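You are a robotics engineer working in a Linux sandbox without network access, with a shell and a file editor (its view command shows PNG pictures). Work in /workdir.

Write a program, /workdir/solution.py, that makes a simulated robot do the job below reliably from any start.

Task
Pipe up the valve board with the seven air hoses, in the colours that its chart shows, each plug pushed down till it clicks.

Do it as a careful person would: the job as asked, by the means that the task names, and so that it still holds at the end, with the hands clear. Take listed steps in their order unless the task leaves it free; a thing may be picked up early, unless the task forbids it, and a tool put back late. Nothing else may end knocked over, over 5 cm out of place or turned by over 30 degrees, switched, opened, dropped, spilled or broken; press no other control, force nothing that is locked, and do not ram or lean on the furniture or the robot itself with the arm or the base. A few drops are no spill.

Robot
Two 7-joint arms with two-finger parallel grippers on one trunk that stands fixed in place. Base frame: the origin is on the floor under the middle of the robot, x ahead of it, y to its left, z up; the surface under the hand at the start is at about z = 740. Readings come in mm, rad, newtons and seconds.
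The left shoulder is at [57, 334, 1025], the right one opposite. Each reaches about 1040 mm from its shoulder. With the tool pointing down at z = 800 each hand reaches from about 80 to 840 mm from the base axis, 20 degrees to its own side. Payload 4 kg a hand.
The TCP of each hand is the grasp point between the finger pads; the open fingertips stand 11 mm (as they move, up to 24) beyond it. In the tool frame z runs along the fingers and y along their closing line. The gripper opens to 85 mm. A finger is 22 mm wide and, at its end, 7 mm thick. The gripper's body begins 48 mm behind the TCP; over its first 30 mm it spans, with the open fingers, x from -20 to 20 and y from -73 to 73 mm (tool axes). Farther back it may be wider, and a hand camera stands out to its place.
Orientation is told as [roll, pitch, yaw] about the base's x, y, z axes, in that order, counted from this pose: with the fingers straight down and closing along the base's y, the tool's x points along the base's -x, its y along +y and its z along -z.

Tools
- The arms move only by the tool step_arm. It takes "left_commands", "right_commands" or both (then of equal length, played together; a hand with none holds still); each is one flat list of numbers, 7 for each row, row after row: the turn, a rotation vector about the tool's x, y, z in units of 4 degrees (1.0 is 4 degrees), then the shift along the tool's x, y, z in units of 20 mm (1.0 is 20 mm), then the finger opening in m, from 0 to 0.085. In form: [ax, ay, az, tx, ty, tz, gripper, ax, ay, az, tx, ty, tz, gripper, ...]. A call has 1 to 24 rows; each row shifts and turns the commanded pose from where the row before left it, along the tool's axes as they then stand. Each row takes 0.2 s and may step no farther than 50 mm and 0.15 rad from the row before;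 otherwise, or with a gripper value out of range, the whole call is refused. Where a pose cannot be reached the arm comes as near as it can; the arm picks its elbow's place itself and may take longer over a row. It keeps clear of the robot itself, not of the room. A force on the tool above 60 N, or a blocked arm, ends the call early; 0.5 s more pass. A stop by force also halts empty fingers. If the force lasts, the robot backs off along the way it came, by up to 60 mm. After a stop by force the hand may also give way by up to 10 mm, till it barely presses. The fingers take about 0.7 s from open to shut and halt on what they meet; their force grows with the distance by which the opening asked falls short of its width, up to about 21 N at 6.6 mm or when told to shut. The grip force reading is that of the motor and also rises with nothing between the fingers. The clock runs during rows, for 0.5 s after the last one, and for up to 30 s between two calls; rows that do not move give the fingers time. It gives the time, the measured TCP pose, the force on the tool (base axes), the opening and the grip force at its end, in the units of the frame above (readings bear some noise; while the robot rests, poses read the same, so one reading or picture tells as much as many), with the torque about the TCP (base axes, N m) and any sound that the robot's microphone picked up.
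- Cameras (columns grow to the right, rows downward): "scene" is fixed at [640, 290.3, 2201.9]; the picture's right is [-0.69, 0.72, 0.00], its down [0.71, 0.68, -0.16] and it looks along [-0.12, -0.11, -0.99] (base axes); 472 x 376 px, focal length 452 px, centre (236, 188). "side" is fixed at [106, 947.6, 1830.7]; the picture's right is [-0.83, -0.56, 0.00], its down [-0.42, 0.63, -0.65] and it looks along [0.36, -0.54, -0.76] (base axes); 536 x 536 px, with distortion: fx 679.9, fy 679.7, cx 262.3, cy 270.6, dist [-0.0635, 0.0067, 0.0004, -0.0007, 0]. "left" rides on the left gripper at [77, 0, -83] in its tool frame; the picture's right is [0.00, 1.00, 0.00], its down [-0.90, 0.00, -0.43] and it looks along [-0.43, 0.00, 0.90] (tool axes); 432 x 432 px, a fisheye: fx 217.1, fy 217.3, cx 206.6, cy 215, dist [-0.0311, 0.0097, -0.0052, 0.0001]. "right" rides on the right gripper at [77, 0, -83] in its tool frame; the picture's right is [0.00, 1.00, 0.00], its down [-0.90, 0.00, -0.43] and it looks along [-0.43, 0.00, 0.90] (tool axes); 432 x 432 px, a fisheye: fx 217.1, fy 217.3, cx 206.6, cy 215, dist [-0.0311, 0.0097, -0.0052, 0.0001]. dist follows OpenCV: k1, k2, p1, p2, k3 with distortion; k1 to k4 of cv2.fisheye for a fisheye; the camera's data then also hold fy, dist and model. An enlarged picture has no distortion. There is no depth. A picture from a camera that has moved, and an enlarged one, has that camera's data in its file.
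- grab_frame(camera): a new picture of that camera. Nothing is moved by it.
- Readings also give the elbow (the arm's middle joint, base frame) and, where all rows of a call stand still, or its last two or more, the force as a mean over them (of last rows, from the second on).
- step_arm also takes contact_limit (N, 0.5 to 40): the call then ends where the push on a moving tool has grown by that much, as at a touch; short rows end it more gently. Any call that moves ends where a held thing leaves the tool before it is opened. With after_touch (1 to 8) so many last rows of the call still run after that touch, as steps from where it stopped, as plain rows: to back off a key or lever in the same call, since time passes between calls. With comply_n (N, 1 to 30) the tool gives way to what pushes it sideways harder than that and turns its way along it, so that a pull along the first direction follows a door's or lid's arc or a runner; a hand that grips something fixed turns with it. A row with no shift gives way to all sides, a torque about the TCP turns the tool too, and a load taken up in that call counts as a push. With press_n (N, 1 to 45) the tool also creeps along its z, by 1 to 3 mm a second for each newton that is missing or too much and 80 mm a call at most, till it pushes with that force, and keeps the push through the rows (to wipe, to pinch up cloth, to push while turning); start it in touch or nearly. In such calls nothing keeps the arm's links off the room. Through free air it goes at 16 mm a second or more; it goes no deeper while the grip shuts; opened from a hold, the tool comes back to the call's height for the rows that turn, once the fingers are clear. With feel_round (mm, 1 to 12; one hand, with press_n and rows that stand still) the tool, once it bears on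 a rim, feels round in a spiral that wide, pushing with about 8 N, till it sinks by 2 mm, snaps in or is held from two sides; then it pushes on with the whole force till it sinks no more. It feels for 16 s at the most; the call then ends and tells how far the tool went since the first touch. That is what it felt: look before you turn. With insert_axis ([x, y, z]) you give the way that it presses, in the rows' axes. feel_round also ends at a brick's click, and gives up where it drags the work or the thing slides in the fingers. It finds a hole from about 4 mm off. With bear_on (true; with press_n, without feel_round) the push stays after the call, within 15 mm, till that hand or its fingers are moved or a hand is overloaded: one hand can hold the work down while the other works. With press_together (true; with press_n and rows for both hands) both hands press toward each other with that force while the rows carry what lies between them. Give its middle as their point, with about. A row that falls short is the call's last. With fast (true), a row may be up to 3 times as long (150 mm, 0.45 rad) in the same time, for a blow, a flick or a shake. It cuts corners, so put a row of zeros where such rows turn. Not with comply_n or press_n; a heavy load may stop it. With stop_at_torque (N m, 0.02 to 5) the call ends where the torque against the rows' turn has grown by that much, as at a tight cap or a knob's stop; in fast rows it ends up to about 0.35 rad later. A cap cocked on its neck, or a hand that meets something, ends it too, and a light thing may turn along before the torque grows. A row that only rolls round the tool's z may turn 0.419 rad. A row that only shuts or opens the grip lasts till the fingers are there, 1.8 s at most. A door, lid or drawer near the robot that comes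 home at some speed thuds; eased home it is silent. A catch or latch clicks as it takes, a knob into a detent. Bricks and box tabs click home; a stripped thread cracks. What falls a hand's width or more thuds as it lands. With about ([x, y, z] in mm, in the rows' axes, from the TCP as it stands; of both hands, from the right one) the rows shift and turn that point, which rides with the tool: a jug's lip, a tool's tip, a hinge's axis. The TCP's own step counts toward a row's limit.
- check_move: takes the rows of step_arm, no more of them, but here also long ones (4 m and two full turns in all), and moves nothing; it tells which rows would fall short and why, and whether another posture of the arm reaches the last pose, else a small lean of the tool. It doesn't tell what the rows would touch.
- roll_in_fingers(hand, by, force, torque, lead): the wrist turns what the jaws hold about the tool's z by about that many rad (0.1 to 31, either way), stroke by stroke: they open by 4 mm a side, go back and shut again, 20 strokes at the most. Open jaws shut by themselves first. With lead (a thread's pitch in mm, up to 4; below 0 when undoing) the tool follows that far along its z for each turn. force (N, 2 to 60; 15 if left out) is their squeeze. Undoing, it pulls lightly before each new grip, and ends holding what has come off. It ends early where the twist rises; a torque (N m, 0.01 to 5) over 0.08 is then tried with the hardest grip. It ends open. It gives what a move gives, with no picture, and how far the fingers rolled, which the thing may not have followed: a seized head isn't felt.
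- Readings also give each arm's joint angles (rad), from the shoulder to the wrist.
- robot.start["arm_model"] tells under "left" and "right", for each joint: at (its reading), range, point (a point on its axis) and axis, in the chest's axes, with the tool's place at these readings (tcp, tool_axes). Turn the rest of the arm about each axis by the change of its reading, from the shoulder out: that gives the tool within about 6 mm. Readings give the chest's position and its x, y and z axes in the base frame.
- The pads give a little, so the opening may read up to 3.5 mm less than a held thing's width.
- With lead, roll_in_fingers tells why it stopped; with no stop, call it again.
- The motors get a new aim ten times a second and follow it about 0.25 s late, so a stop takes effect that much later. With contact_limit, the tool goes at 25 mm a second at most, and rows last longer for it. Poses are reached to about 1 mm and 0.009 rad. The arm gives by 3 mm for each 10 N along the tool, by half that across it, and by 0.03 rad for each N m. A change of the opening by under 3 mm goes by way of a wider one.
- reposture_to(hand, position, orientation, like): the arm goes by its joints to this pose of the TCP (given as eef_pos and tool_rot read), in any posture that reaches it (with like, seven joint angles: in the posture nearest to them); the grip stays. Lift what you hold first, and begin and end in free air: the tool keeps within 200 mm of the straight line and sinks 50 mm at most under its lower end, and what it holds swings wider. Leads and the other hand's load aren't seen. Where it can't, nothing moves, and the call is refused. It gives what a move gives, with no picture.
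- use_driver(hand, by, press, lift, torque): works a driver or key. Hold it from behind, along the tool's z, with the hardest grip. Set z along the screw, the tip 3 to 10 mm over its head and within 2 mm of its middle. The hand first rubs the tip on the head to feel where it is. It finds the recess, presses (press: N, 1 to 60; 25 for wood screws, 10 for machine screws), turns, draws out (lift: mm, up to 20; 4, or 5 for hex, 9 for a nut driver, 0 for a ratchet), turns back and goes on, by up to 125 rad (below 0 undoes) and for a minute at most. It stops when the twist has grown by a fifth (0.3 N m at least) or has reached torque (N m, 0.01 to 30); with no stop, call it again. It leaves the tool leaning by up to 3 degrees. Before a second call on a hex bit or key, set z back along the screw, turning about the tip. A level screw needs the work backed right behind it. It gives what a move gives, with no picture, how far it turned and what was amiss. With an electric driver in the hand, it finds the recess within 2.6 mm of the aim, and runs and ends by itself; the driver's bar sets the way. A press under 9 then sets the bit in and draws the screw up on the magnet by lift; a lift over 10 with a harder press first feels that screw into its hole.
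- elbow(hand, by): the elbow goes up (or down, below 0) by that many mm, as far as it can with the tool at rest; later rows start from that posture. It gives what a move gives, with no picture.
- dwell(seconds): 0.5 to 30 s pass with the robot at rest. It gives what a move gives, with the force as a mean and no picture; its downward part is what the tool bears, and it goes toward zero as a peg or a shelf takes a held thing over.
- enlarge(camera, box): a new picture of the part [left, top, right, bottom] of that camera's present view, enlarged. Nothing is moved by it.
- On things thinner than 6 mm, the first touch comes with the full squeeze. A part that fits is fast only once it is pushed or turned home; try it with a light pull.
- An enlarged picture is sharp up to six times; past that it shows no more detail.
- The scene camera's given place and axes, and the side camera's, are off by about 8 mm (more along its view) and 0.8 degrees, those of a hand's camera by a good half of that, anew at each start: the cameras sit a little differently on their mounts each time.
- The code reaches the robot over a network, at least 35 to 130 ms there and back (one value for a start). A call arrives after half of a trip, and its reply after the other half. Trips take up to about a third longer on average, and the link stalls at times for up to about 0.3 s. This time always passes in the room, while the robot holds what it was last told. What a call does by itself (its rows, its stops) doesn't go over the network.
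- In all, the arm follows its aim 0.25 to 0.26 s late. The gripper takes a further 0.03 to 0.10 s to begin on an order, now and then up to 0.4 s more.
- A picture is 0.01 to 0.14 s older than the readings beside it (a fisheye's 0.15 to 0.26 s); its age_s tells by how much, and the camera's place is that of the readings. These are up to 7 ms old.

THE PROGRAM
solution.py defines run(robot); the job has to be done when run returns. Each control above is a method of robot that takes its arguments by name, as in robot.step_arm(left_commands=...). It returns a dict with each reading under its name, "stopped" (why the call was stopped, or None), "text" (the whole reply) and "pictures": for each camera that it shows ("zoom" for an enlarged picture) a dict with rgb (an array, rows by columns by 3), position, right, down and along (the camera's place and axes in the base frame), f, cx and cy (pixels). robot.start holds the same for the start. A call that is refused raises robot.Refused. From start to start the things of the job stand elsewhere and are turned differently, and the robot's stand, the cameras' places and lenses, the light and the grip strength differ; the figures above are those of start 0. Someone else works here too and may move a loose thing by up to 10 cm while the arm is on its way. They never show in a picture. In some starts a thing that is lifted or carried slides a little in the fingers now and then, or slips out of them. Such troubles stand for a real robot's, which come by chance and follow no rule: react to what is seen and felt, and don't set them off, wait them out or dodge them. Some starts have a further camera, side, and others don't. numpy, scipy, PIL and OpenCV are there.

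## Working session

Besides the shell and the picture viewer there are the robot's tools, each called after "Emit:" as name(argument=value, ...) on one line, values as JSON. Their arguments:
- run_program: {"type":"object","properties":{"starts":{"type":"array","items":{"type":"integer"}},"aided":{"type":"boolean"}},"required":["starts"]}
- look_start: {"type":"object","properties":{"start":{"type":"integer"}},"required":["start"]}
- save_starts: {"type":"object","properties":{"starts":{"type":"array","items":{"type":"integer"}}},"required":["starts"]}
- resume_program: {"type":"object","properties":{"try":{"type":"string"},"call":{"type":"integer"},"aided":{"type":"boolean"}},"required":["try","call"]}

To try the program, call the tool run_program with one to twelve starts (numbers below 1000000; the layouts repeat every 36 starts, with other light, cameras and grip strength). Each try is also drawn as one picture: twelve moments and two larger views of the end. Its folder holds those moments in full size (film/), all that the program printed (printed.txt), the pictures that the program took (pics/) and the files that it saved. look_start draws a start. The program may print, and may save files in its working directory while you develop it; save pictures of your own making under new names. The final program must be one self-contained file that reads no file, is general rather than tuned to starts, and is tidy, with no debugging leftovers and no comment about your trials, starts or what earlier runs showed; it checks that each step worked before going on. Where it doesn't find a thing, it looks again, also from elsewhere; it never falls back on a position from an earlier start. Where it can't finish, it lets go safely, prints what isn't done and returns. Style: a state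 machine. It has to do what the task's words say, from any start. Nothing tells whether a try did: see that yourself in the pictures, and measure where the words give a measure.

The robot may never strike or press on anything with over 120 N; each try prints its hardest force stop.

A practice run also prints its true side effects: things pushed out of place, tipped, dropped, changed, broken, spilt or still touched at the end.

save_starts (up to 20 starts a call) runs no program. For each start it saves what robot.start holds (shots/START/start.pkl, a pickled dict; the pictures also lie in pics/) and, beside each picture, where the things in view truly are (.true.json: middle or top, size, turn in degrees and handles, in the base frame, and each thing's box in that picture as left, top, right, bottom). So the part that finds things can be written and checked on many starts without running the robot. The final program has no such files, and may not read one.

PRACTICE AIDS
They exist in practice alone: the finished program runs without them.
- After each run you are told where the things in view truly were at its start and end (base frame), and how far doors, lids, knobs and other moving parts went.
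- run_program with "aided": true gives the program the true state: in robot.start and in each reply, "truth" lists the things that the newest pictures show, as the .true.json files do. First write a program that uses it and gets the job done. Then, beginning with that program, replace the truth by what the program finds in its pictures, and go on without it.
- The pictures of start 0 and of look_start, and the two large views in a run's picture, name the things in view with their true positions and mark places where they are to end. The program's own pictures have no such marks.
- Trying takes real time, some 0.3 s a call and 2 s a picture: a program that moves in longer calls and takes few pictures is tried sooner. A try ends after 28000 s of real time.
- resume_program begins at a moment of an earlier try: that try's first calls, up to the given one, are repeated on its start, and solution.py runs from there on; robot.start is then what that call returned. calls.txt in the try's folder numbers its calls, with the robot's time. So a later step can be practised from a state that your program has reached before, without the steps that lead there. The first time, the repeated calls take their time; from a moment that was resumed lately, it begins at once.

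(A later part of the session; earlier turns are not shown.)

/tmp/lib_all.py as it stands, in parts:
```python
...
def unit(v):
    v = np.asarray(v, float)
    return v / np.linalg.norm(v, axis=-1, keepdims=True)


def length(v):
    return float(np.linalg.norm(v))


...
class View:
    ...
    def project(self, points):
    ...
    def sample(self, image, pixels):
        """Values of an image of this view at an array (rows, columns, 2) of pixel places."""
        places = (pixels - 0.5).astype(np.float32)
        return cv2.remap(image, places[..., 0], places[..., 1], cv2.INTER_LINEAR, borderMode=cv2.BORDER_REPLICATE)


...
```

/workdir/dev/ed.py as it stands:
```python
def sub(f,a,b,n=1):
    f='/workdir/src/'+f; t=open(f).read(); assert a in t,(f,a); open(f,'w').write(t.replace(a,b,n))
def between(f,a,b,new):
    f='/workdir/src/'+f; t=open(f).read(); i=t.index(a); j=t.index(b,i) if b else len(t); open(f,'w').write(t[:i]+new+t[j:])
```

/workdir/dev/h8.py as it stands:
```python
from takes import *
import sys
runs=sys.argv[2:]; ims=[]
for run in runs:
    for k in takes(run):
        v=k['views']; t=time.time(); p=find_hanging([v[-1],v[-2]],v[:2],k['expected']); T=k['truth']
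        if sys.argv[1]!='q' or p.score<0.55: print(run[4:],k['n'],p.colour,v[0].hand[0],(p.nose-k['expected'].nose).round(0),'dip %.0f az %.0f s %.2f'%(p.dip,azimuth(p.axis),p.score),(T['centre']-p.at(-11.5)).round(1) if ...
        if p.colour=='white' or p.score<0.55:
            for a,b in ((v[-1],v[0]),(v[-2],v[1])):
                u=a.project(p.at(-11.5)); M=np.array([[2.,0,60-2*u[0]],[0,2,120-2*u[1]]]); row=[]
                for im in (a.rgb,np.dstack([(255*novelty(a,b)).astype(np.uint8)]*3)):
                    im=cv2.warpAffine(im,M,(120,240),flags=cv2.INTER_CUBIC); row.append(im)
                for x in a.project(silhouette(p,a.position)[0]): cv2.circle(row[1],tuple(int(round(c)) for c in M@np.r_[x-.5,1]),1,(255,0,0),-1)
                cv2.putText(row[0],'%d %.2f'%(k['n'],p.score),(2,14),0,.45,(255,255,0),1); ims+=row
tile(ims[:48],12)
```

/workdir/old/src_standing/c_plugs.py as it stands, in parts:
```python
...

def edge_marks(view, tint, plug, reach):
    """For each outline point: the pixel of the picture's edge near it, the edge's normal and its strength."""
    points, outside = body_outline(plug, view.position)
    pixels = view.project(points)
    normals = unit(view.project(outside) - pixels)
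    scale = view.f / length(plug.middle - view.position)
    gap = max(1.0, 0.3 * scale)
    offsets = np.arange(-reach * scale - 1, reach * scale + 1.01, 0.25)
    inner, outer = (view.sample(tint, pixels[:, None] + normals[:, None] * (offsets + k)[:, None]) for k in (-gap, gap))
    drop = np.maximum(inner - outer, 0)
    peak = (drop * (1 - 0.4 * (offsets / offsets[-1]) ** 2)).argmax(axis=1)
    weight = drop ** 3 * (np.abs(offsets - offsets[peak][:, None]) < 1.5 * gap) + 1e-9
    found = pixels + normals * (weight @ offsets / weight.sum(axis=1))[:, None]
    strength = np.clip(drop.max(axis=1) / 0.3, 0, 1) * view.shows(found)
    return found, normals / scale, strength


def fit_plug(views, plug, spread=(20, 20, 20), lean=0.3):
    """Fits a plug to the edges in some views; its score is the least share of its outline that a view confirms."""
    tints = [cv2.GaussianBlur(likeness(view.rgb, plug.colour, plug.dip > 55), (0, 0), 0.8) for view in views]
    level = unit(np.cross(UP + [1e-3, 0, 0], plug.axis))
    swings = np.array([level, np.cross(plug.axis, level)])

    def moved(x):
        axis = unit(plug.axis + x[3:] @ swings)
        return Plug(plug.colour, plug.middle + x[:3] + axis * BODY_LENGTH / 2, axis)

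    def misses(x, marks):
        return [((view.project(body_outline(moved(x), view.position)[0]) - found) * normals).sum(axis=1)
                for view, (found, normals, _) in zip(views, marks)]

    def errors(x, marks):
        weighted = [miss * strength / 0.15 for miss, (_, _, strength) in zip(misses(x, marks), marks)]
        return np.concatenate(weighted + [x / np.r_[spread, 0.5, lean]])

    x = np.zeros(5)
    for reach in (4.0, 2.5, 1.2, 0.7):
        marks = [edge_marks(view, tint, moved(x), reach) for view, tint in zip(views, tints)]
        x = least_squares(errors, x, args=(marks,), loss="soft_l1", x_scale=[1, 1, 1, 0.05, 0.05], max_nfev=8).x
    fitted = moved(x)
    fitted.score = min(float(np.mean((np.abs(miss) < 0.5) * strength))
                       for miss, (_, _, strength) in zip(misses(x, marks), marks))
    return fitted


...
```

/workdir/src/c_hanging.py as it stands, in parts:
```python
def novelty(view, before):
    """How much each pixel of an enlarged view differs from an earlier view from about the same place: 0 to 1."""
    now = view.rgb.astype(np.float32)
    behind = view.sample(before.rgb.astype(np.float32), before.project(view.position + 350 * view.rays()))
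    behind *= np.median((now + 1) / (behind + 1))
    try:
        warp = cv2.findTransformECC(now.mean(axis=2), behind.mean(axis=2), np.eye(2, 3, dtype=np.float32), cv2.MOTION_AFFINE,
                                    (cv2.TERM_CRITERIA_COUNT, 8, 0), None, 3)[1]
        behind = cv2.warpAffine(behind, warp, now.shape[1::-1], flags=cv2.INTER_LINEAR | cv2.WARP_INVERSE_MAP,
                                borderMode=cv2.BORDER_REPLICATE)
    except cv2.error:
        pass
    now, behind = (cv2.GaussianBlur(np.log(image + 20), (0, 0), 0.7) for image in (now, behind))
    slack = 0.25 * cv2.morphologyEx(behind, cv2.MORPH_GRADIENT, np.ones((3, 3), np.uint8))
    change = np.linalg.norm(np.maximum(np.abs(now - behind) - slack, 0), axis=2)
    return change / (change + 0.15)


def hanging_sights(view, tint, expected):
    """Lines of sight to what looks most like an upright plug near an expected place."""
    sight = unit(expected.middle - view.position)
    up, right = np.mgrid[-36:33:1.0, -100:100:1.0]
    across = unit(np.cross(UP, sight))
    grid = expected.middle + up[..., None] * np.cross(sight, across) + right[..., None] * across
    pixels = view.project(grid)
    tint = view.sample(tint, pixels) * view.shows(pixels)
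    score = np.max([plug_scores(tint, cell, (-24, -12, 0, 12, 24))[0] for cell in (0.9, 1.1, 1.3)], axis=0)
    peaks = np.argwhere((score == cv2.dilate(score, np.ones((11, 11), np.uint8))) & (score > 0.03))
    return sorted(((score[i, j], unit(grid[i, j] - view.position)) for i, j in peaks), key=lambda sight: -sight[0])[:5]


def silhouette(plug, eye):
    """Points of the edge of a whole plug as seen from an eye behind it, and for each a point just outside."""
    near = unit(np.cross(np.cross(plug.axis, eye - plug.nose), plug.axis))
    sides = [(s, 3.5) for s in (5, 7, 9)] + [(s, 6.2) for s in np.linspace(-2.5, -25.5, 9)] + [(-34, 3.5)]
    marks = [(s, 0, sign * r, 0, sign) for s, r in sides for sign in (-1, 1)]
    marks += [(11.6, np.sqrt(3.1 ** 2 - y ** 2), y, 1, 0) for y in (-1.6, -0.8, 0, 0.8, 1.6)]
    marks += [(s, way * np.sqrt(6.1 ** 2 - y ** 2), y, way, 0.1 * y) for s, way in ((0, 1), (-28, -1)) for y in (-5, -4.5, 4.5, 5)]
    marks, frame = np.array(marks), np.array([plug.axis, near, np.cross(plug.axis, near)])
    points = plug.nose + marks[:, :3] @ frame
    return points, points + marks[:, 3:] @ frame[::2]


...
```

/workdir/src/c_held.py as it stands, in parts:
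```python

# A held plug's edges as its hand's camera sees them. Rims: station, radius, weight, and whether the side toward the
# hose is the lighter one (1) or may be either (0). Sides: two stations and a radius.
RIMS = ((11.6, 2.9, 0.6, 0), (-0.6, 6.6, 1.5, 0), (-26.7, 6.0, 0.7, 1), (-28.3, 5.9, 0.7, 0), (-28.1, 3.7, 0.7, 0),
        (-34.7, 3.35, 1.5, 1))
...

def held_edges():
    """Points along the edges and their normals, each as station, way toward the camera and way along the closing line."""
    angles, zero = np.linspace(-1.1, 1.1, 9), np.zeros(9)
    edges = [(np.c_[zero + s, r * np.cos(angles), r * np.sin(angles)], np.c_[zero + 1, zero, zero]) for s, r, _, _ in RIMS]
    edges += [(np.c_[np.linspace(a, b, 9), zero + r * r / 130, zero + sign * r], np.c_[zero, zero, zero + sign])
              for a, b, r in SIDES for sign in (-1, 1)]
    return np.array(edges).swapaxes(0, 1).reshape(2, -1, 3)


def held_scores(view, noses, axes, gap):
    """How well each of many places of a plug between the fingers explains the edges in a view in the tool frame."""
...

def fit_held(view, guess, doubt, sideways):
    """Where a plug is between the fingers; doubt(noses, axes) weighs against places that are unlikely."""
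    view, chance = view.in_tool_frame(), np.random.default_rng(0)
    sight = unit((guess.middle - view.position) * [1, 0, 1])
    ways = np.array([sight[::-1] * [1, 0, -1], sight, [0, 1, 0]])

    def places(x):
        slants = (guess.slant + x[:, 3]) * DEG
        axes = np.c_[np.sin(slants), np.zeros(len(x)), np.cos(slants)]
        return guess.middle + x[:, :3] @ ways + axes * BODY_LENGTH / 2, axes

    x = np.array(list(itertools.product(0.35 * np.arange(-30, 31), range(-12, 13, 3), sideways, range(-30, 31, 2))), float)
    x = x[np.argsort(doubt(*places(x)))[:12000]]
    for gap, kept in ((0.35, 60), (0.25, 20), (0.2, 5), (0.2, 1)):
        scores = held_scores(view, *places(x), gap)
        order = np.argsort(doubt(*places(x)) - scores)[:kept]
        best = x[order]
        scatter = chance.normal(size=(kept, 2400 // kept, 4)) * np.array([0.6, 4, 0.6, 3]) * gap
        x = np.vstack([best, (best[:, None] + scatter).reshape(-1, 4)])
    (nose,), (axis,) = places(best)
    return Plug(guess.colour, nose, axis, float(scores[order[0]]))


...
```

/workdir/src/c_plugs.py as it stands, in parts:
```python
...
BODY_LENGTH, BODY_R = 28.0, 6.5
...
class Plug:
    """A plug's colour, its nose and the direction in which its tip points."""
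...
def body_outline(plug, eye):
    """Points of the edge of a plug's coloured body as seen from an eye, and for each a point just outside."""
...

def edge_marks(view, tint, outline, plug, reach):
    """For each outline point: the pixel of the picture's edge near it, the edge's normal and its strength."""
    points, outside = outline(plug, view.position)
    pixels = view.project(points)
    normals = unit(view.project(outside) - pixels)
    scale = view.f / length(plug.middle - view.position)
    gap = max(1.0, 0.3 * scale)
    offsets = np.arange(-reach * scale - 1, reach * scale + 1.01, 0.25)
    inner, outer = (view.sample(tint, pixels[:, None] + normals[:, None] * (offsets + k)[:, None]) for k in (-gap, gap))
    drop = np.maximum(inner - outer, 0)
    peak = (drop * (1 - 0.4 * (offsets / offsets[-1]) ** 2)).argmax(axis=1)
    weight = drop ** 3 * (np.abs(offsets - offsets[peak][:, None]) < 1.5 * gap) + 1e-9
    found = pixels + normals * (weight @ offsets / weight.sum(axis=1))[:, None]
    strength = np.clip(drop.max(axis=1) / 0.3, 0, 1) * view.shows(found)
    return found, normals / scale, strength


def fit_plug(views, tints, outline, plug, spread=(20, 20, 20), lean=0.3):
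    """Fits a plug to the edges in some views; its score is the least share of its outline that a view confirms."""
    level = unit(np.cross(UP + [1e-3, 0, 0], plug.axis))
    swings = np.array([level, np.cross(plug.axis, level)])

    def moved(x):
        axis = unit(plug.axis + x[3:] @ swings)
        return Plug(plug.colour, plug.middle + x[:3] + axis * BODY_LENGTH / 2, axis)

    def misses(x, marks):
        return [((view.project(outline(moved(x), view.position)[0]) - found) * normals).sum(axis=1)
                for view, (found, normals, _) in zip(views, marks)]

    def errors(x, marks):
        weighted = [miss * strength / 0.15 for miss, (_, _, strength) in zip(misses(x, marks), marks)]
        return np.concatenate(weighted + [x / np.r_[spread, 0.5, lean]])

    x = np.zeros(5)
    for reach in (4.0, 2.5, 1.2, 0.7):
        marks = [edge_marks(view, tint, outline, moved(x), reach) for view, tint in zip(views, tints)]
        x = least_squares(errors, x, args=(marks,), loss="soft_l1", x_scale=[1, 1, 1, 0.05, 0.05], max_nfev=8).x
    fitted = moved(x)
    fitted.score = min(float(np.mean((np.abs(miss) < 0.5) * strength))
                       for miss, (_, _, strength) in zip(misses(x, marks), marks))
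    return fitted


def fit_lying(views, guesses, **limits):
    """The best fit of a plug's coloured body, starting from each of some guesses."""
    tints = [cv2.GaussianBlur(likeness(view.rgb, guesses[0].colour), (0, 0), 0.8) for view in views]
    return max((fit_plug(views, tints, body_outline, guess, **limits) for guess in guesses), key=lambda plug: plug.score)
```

View /workdir/v/m.png

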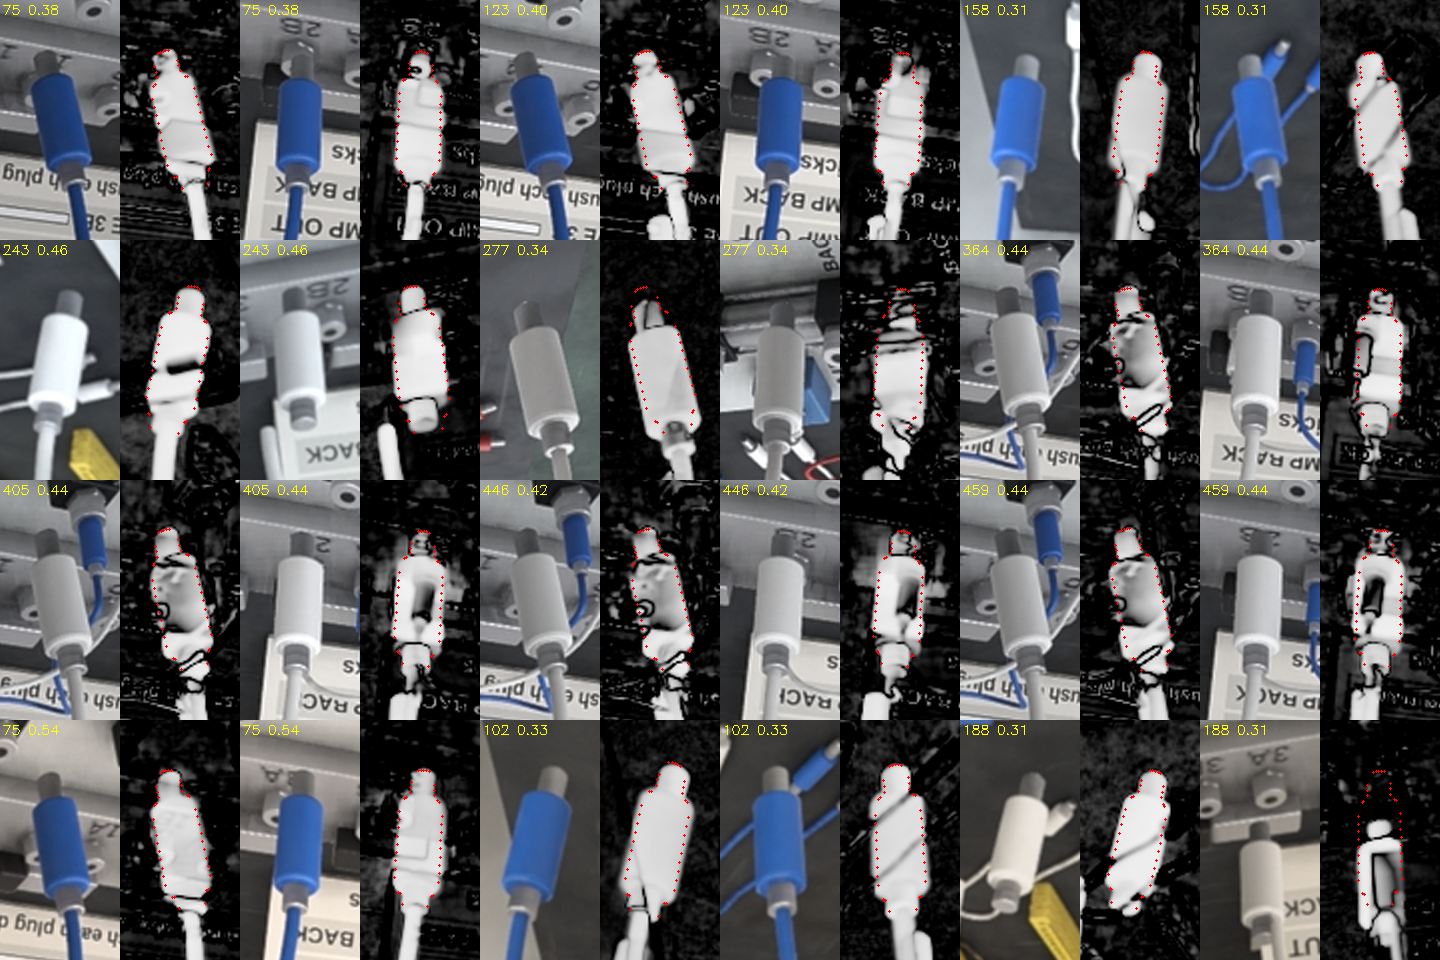

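```bash
cd /workdir; cat > /tmp/e.py <<'E'
from ed import *
between('c_held.py','# A held plug','RIMS =','''# The edges of a plug that is seen from behind and aside. Rims: station, radius, weight, and whether the side toward
# the hose is the lighter one (1) or may be either (0). Sides: two stations and a radius.
''')
between('c_held.py','def held_edges','def fit_held','''def plug_edges():
    """Points along the edges and their normals, each as station, way toward the camera and way aside."""
    angles, zero = np.linspace(-1.1, 1.1, 9), np.zeros(9)
    edges = [(np.c_[zero + s, r * np.cos(angles), r * np.sin(angles)], np.c_[zero + 1, zero, zero]) for s, r, _, _ in RIMS]
    edges += [(np.c_[np.linspace(a, b, 9), zero + r * r / 130, zero + sign * r], np.c_[zero, zero, zero + sign])
              for a, b, r in SIDES for sign in (-1, 1)]
    return np.array(edges).swapaxes(0, 1).reshape(2, -1, 3)


def edge_steps(view, image, noses, axes, gap):
    """For each of many places of a plug: how far an image's channels drop across each edge, outward or toward the tip."""
    points, normals = plug_edges()
    image = cv2.GaussianBlur(image, (0, 0), 0.6 * gap * view.f / length(noses.mean(axis=0) - view.position))
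    aside = unit(np.cross(axes, view.position - noses))
    frames = np.stack([axes, np.cross(aside, axes), aside], axis=1)
    rear, front = (view.sample(image, view.project(noses[:, None] + (points + k * normals) @ frames)) for k in (-gap, gap))
    return (rear - front).reshape(len(noses), len(points) // 9, 9, -1).mean(axis=2)


def edge_scores(steps):
    """How well places of a plug explain a picture's edges, from the steps in its three channels."""
    weights, signed = np.r_[np.array(RIMS)[:, 2:], [(0.35, 0)] * 2 * len(SIDES)].T
    sizes = np.linalg.norm(steps, axis=2) * (steps.sum(axis=2) * signed >= 0)
    return sizes / (sizes + 0.12) @ weights / weights.sum()


def log_picture(rgb):
    return np.log(rgb.astype(np.float32) + 20)


''')
sub('c_held.py','scores = held_scores(view, *places(x), gap)','scores = edge_scores(edge_steps(view, log_picture(view.rgb), *places(x), gap))')
# back to the plain fit of lying plugs
sub('c_plugs.py','def edge_marks(view, tint, outline, plug, reach):','def edge_marks(view, tint, plug, reach):')
sub('c_plugs.py','points, outside = outline(plug','points, outside = body_outline(plug')
sub('c_plugs.py','def fit_plug(views, tints, outline, plug,','def fit_plug(views, tints, plug,')
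sub('c_plugs.py','view.project(outline(moved(x)','view.project(body_outline(moved(x)')
sub('c_plugs.py','edge_marks(view, tint, outline, moved','edge_marks(view, tint, moved')
sub('c_plugs.py','fit_plug(views, tints, body_outline, guess','fit_plug(views, tints, guess')
sub('c_hanging.py','place: 0 to 1."""','place."""')
between('c_hanging.py','    now, behind = (cv2.GaussianBlur','def hanging_sights','''    return np.linalg.norm(cv2.GaussianBlur(log_picture(now) - log_picture(behind), (0, 0), 0.6), axis=2)


''')
sub('c_hanging.py','def hanging_sights(view, tint, expected)','def hanging_sights(view, change, expected)')
sub('c_hanging.py','view.sample(tint, pixels) * view','view.sample(change / (change + 0.2), pixels) * view')
between('c_hanging.py','def silhouette',None,'''def hanging_scores(view, change, noses, axes, gap):
    """How well places of a plug explain the edges in a view and the outline of what is new in it."""
    steps = edge_steps(view, np.dstack([log_picture(view.rgb), change]), noses, axes, gap)
    outline = np.delete(steps[..., 3], range(1, len(RIMS)), axis=1)
    return 0.6 * edge_scores(steps[..., :3]) + 0.4 * np.mean(outline / (np.abs(outline) + 0.12), axis=1)


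def find_hanging(views, befores, expected):
    """The plug that has come to hang near an expected place: found where its sights in two views cross, then fitted."""
    changes, guesses, chance = [novelty(*pair) for pair in zip(views, befores)], [], np.random.default_rng(0)

    def doubt(middles):
        return np.sum(((middles - expected.middle) / [400, 400, 90]) ** 2, axis=-1)

    for (a, one), (b, other) in itertools.product(*(hanging_sights(*pair, expected) for pair in zip(views, changes))):
        steps = np.linalg.lstsq(np.c_[one, -other], views[1].position - views[0].position, rcond=None)[0]
        ends = views[0].position + steps[0] * one, views[1].position + steps[1] * other
        guesses.append((length(ends[0] - ends[1]) / 20 + 4 * doubt(np.mean(ends, axis=0)) - a - b, np.mean(ends, axis=0)))
    middles = [middle for _, middle in sorted(guesses, key=lambda guess: guess[0])[:4]] or [expected.middle]
    best = np.c_[middles, np.zeros((len(middles), 2))]
    for gap, scatter, kept in ((1.4, 3.0, 60), (1.1, 1.4, 40), (0.8, 0.9, 20), (0.6, 0.5, 10), (0.45, 0.3, 5), (0.4, 0.15, 1)):
        steps = chance.normal(size=(len(best), 4000 // len(best), 5)) * scatter * np.array([0.8, 0.8, 1.3, 0.05, 0.05])
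        x = np.vstack([best, (best[:, None] + steps).reshape(-1, 5)])
        axes = unit(np.c_[x[:, 3:], -np.ones(len(x))])
        noses = x[:, :3] + axes * BODY_LENGTH / 2
        scores = np.array([hanging_scores(*pair, noses, axes, gap) for pair in zip(views, changes)])
        order = np.argsort(doubt(x[:, :3]) - scores.mean(axis=0))[:kept]
        best = x[order]
    return Plug(expected.colour, noses[order[0]], axes[order[0]], float(scores[:, order[0]].min()))
''')
E
./py /tmp/e.py; sed -i 's/(255\*novelty(a,b))/(255*np.clip(novelty(a,b),0,1))/; s/for x in a.project(silhouette(p,a.position)\[0\])/sd=unit(np.cross(p.axis,a.position-p.nose))\n                for x in a.project(p.nose+plug_edges()[0][::2]@np.array([p.axis,np.cross(sd,p.axis),sd]))/; s/0\.55/0.45/g' dev/h8.py; ./py dev/h8.py a 031_start2 031_start0 031_start25
```

```text
start2 75 blue r [3. 3. 1.] dip 85 az -60 s 0.63 [ 2.   0.5 -0.9] 4 1.3s
start2 123 blue r [ 2.  6. -0.] dip 85 az -43 s 0.70 [ 0.5 -0.1 -0. ] 4 1.2s
start2 158 blue l [-12.  -9.  -2.] dip 86 az -103 s 0.65 [-0.2  0.5  0. ] 4 1.2s
start2 243 white l [-15.   5.   6.] dip 85 az 1 s 0.54 [ 11.3  -9.3 -10.2] 3 1.2s
start2 277 white r [-18. -17.  -1.] dip 86 az -29 s 0.64 [ 0.4  0.5 -0.5] 3 1.3s
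start2 364 white r [-1.  5. -6.] dip 85 az -128 s 0.63   1.4s
start2 405 white r [-7.  0. -2.] dip 86 az -83 s 0.69   1.3s
start2 446 white r [-6. -1. -2.] dip 86 az -63 s 0.65   1.2s
start2 459 white r [-5.  2. -2.] dip 85 az -110 s 0.69   1.2s
start0 75 blue r [-6.  2. -1.] dip 87 az -98 s 0.69 [-0.2 -0.  -0.3] 3 1.2s
start0 102 blue l [-14.  19.   1.] dip 87 az 11 s 0.67 [-0.1 -0.6  0.7] 3 1.2s
start0 188 white l [ 5. 10. -3.] dip 83 az 83 s 0.23 [-15.3  -8.5  -0.2] 4 1.2s
start0 218 white l [ 5. -1. -5.] dip 86 az 40 s 0.65 [-0.6 -1.   0.6] 5 1.2s
start0 267 white l [ 7. -3. -5.] dip 85 az 15 s 0.66 [-2.1 -0.1  2. ] 5 1.2s
start0 317 white r [-8.  1. -7.] dip 88 az 119 s 0.54 [-0.4 -0.   0. ] 4 1.2s
start0 401 white r [-2. -5. -4.] dip 87 az -86 s 0.62   1.2s
start0 422 white r [-2. -8. -5.] dip 87 az -82 s 0.66   1.2s
start0 463 white r [ 3. -7. -4.] dip 87 az -55 s 0.63   1.2s
start0 480 white r [-4. -5. -3.] dip 87 az -99 s 0.65   1.2s
start25 55 blue r [ 7.  3. -1.] dip 86 az -80 s 0.71 [-0.   1.1  1.3] 3 1.2s
start25 84 blue l [ -6. -11.  -3.] dip 85 az -91 s 0.69 [ 0.9 -0.8 -0.6] 4 1.2s
start25 166 white l [ 20. -17.  17.] dip 81 az -102 s 0.35   1.2s
start25 207 white l [ 5. -1. -2.] dip 86 az 35 s 0.65   1.2s
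start25 232 white l [ 2. -7. 25.] dip 88 az 30 s 0.36   1.2s
start25 265 white l [ 6. -0. -5.] dip 86 az 55 s 0.65   1.2s
start25 304 white r [-10.  11.  -6.] dip 87 az 86 s 0.53   1.3s
start25 332 white r [-13.   4.  -6.] dip 87 az 120 s 0.59   1.2s
start25 356 white r [-26.  11.  -6.] dip 87 az 147 s 0.57   1.2s
start25 372 white r [-12.  10.  -7.] dip 87 az 89 s 0.59   1.3s
```

View /workdir/v/m.png

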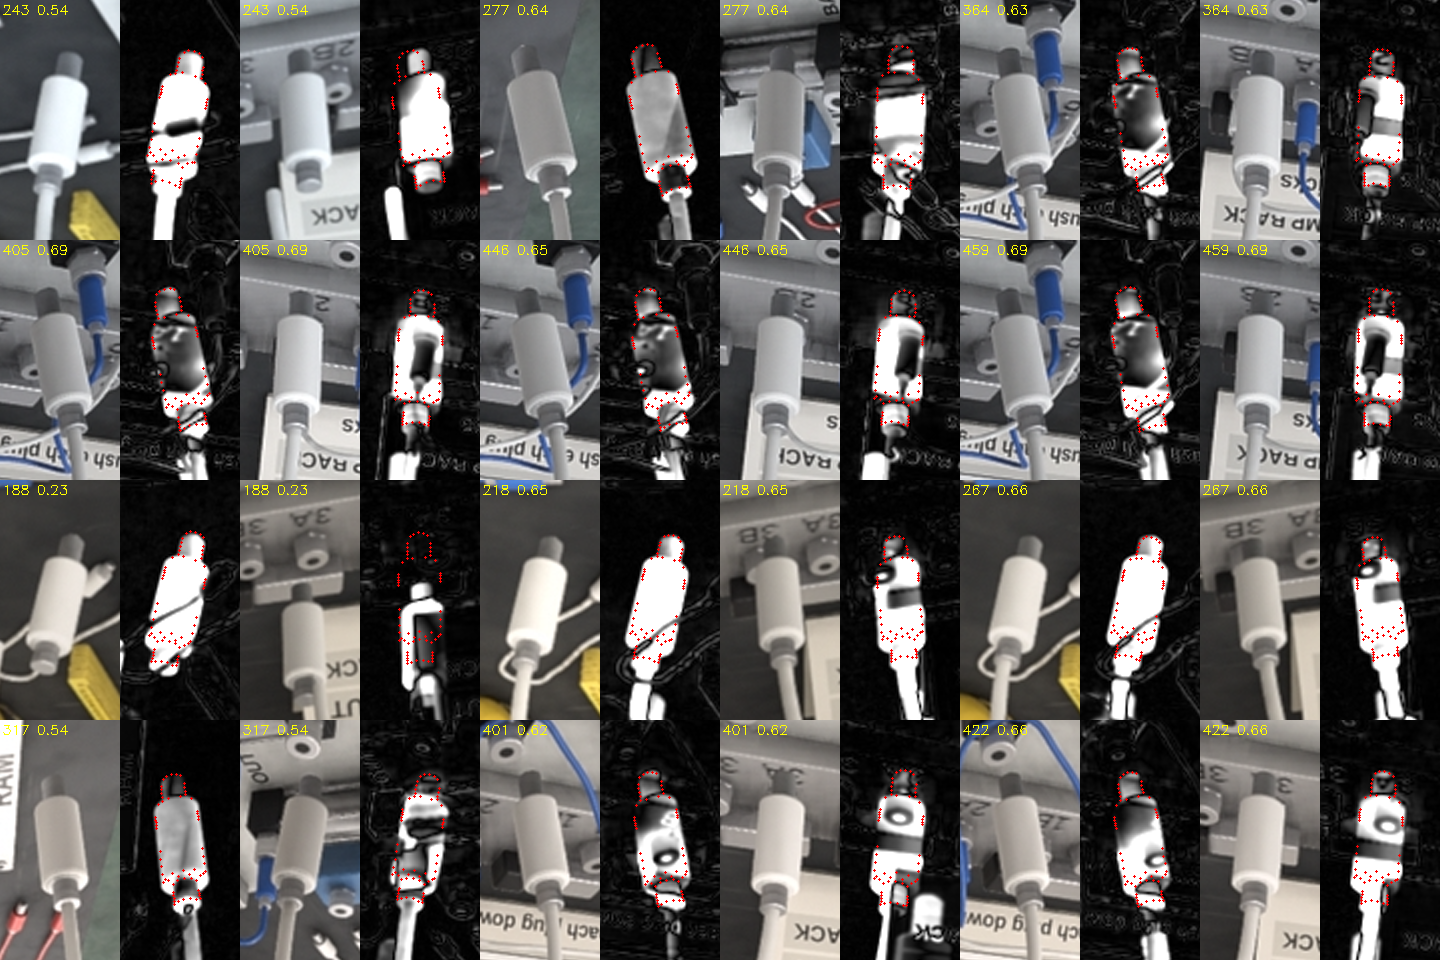

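```bash
cd /workdir; ls; ls src dev; wc -l src/*; cat build.sh; cat src/a_geometry.py
```

```text
__pycache__
build.sh
dev
old
pics
py
runs
shots
solution.py
src
start0
v
dev:
all.sh
an1.py
an2.py
an3.py
ba.pkl
base.py
base2.py
boards.pkl
common.py
e1.py
e2.py
e3.py
ed.py
fake.py
h1.py
h2.py
h3.py
h4.py
h5.py
h6.py
h7.py
h8.py
hang.py
hooks.py
ik1.py
lay.py
lib.py
mosaic.py
n.sh
obs.pkl
p1.py
p2.py
p3.py
p4.py
pics.py
show.py
t1.py
t2.py
t3.py
t4.py
t5.py
t6.py
takes.py
x1.py
x2.py
x3.py
x4.py
x5.py
x6.py

src:
a_geometry.py
b_board.py
c_hanging.py
c_held.py
c_plugs.py
c_runs.py
d_arms.py
e_plan.py
f_job.py
  193 src/a_geometry.py
   78 src/b_board.py
   59 src/c_hanging.py
   75 src/c_held.py
  201 src/c_plugs.py
   93 src/c_runs.py
  236 src/d_arms.py
  179 src/e_plan.py
  530 src/f_job.py
 1644 total
#!/bin/bash
# build.sh [run_dir call]  -> development build, optionally resuming the job state saved at that call
cd /workdir; cat src/[a-y]_*.py dev/hooks.py > solution.py
if [ -n "$1" ]; then python3 - "$1" "$2" <<'P'
import sys,pickle,base64,numpy as np
d='/workdir/runs/'+sys.argv[1]; S=[s for s in pickle.load(open(d+'/states.pkl','rb')) if s[0]==int(sys.argv[2])][0]
st=pickle.load(open(d+'/log.pkl','rb'))[0][2]; st={k:v for k,v in st.items() if k!='truth'}
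st['pictures']={k:{**v,'rgb':np.zeros((432,432,0),np.uint8)} for k,v in st['pictures'].items() if k in('left','right','scene')}
t=open('solution.py').read().replace('#RESUME','RESUME=%r'%base64.b64encode(pickle.dumps((S[1],S[2],st)))); open('solution.py','w').write(t); print('resume at',S[1])
P
fi
[ -n "$3" ] && cat dev/$3.py >> solution.py
python3 -m py_compile solution.py && wc -l solution.py
import copy
import itertools

import cv2
import numpy as np
from scipy.optimize import least_squares
from scipy.spatial.transform import Rotation

DEG = np.pi / 180
UP = np.array([0.0, 0.0, 1.0])
HANDS = ("left", "right")
OTHER = {"left": "right", "right": "left"}
SIDE = {"left": 1, "right": -1}

# The chart, in the order of work: each line's valve port, its other port, its hose's colour, and the hand for the valve.
CHART = [("2A", "RAM OUT", "blue", "left"), ("2B", "RAM BACK", "white", "right"), ("1B", "SLIDE BACK", "white", "left"),
         ("1A", "SLIDE OUT", "blue", "left"), ("3A", "CLAMP OUT", "blue", "right"), ("P", "AIR", "red", "left"),
         ("3B", "CLAMP BACK", "white", "right")]

# The board: x and y from port 2A (x toward the chart), z as in the base frame.
TABLE_Z = 740.0
PLATE_Z = 750.0
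PLATE = (-245.0, 45.0, -185.0, 190.0)
PORTS = {"P": (0, 155, 789), "1A": (0, 100, 789), "1B": (0, 60, 789), "2A": (0, 0, 789),
         "2B": (0, -40, 789), "3A": (0, -100, 789), "3B": (0, -140, 789),
         "AIR": (-124, 155.3, 796.7), "RAM OUT": (-99, 80, 799), "RAM BACK": (-184, 80, 799),
         "SLIDE OUT": (-99, -20, 799), "SLIDE BACK": (-164, -20, 799),
         "CLAMP OUT": (-99, -120, 799), "CLAMP BACK": (-144, -120, 799)}
HOLE_R = 4.0
TABLE_FRONT = -315.0
WALL_Y = -610.0

WRIST_ROOM = 85.0  # what the wrist's middle keeps from the wall
WRIST = 310.0  # from the TCP back to the wrist
UPPER_ARM, FOREARM = 421.0, 314.0
REACH = 726.0  # the longest way from shoulder to wrist

# The hand camera in the tool frame: its place and its right, down and along axes as columns.
CAMERA_AT = np.array([77.0, 0.0, -83.0])
CAMERA_AXES = np.array([[0, -0.9026, -0.4305], [1, 0, 0], [0, -0.4305, 0.9026]])


def unit(v):
    v = np.asarray(v, float)
    return v / np.linalg.norm(v, axis=-1, keepdims=True)


def length(v):
    return float(np.linalg.norm(v))


def turn(vector):
    return Rotation.from_rotvec(vector).as_matrix()


def turn_vector(matrix):
    return Rotation.from_matrix(matrix).as_rotvec()


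def angle_between(a, b):
    return float(np.degrees(np.arccos(np.clip(unit(a) @ unit(b), -1, 1))))


def heading(degrees):
    return np.array([np.cos(degrees * DEG), np.sin(degrees * DEG), 0.0])


def azimuth(v):
    return float(np.degrees(np.arctan2(v[1], v[0])))


def tool_axes(angles):
    """The tool's axes for [roll, pitch, yaw] in degrees."""
    return Rotation.from_euler("xyz", angles, degrees=True).as_matrix() * [-1, 1, -1]


def pose(point, pitch, yaw, tool_point=(0, 0, 0), roll=0.0):
    """The pose [x, y, z, roll, pitch, yaw] that brings a point of the tool to a point of the room."""
    angles = [roll, pitch, yaw]
    return np.r_[np.asarray(point, float) - tool_axes(angles) @ tool_point, angles]


def pose_of(position, axes, yaw):
    """The pose for a TCP and the tool's axes, its yaw on the turn nearest to a given one."""
    angles = Rotation.from_matrix(axes * [-1, 1, -1]).as_euler("xyz", degrees=True)
    return on_turn(np.r_[position, angles], yaw)


def on_turn(q, yaw):
    return np.r_[q[:5], q[5] + 360 * np.round((yaw - q[5]) / 360)]


def at_height(q, z):
    return np.r_[q[:2], z, q[3:]]


def drawn_back(q, by):
    return shifted(q, -by * tool_axes(q[3:])[:, 2])


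def shifted(q, by):
    return q + np.r_[by, 0, 0, 0]


def wrist(q):
    return q[:3] - WRIST * tool_axes(q[3:])[:, 2]


class Board:
    """Where the valve board lies."""

    def __init__(self, x, y, yaw, z=0.0):
        self.origin = np.array([x, y, z], float)
        self.yaw = yaw
        self.axes = turn(UP * yaw * DEG)

    def to_base(self, points):
        return np.asarray(points, float) @ self.axes.T + self.origin

    def to_board(self, points):
        return (np.asarray(points, float) - self.origin) @ self.axes

    def port(self, name):
        return self.to_base(PORTS[name])

    def covers(self, points):
        x, y, _ = np.moveaxis(self.to_board(points), -1, 0)
        return (x > PLATE[0]) & (x < PLATE[1]) & (y > PLATE[2]) & (y < PLATE[3])

    def floor(self, points):
        """The height of the table or the plate under points."""
        return np.where(self.covers(points), PLATE_Z, TABLE_Z)


class View:
    """A hand camera's picture with the tool pose that it was taken from."""

    def __init__(self, picture, tcp, mount=(CAMERA_AT, CAMERA_AXES)):
        self.picture = picture
        self.rgb = picture["rgb"]
        self.f = picture["f"]
        self.focal = np.array([picture["f"], picture.get("fy", picture["f"])])
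        self.centre = np.array([picture["cx"], picture["cy"]])
        self.fisheye = picture.get("model") == "fisheye"
        self.tcp = np.asarray(tcp, float)
        self.tool = np.column_stack([picture[k] for k in ("right", "down", "along")]) @ CAMERA_AXES.T
        self.position = self.tcp + self.tool @ mount[0]
        self.axes = self.tool @ mount[1]

    def mounted(self, mount):
        return View(self.picture, self.tcp, mount)

    def project(self, points):
        d = (np.asarray(points, float) - self.position) @ self.axes
        if not self.fisheye:
            return self.centre + self.focal * d[..., :2] / np.maximum(d[..., 2:], 1e-3)
        r = np.maximum(np.hypot(d[..., 0], d[..., 1]), 1e-9)
        t = np.minimum(np.arctan2(r, d[..., 2]), 1.5)
        bent = t * np.polyval(np.r_[self.picture["dist"][::-1], 1], t * t)
        return self.centre + self.focal * d[..., :2] * (bent / r)[..., None]

    def rays(self):
        """For an enlarged picture: the line of sight of each pixel."""
        pixels = np.dstack(np.meshgrid(*map(np.arange, self.rgb.shape[1::-1]))) + 0.5
        return unit(np.dstack([(pixels - self.centre) / self.focal, np.ones(self.rgb.shape[:2])]) @ self.axes.T)

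    def shows(self, pixels, margin=2):
        height, width = self.rgb.shape[:2]
        inside = np.all((pixels >= margin) & (pixels <= np.array([width, height]) - 1 - margin), axis=-1)
        if self.fisheye:
            inside &= np.linalg.norm(pixels - self.centre, axis=-1) < 0.5 * width
        return inside

    def past_fingers(self, points):
        """Whether points are seen clear of the hand's own fingers."""
        d = (points - self.position) @ self.tool
        return d[..., 0] > -0.57 * d[..., 2]

    def in_tool_frame(self):
        view = copy.copy(self)
        view.position, view.axes = (self.position - self.tcp) @ self.tool, self.tool.T @ self.axes
        return view

    def sample(self, image, pixels):
        """Values of an image of this view at an array (rows, columns, 2) of pixel places."""
        places = (pixels - 0.5).astype(np.float32)
        return cv2.remap(image, places[..., 0], places[..., 1], cv2.INTER_LINEAR, borderMode=cv2.BORDER_REPLICATE)


def level_grid(low, high, z, cell):
    """Points of a level plane; rows run along x and columns along y."""
    x, y = np.meshgrid(np.arange(low[0], high[0], cell), np.arange(low[1], high[1], cell), indexing="ij")
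    return np.dstack([x, y, np.full_like(x, z, dtype=float)])
```

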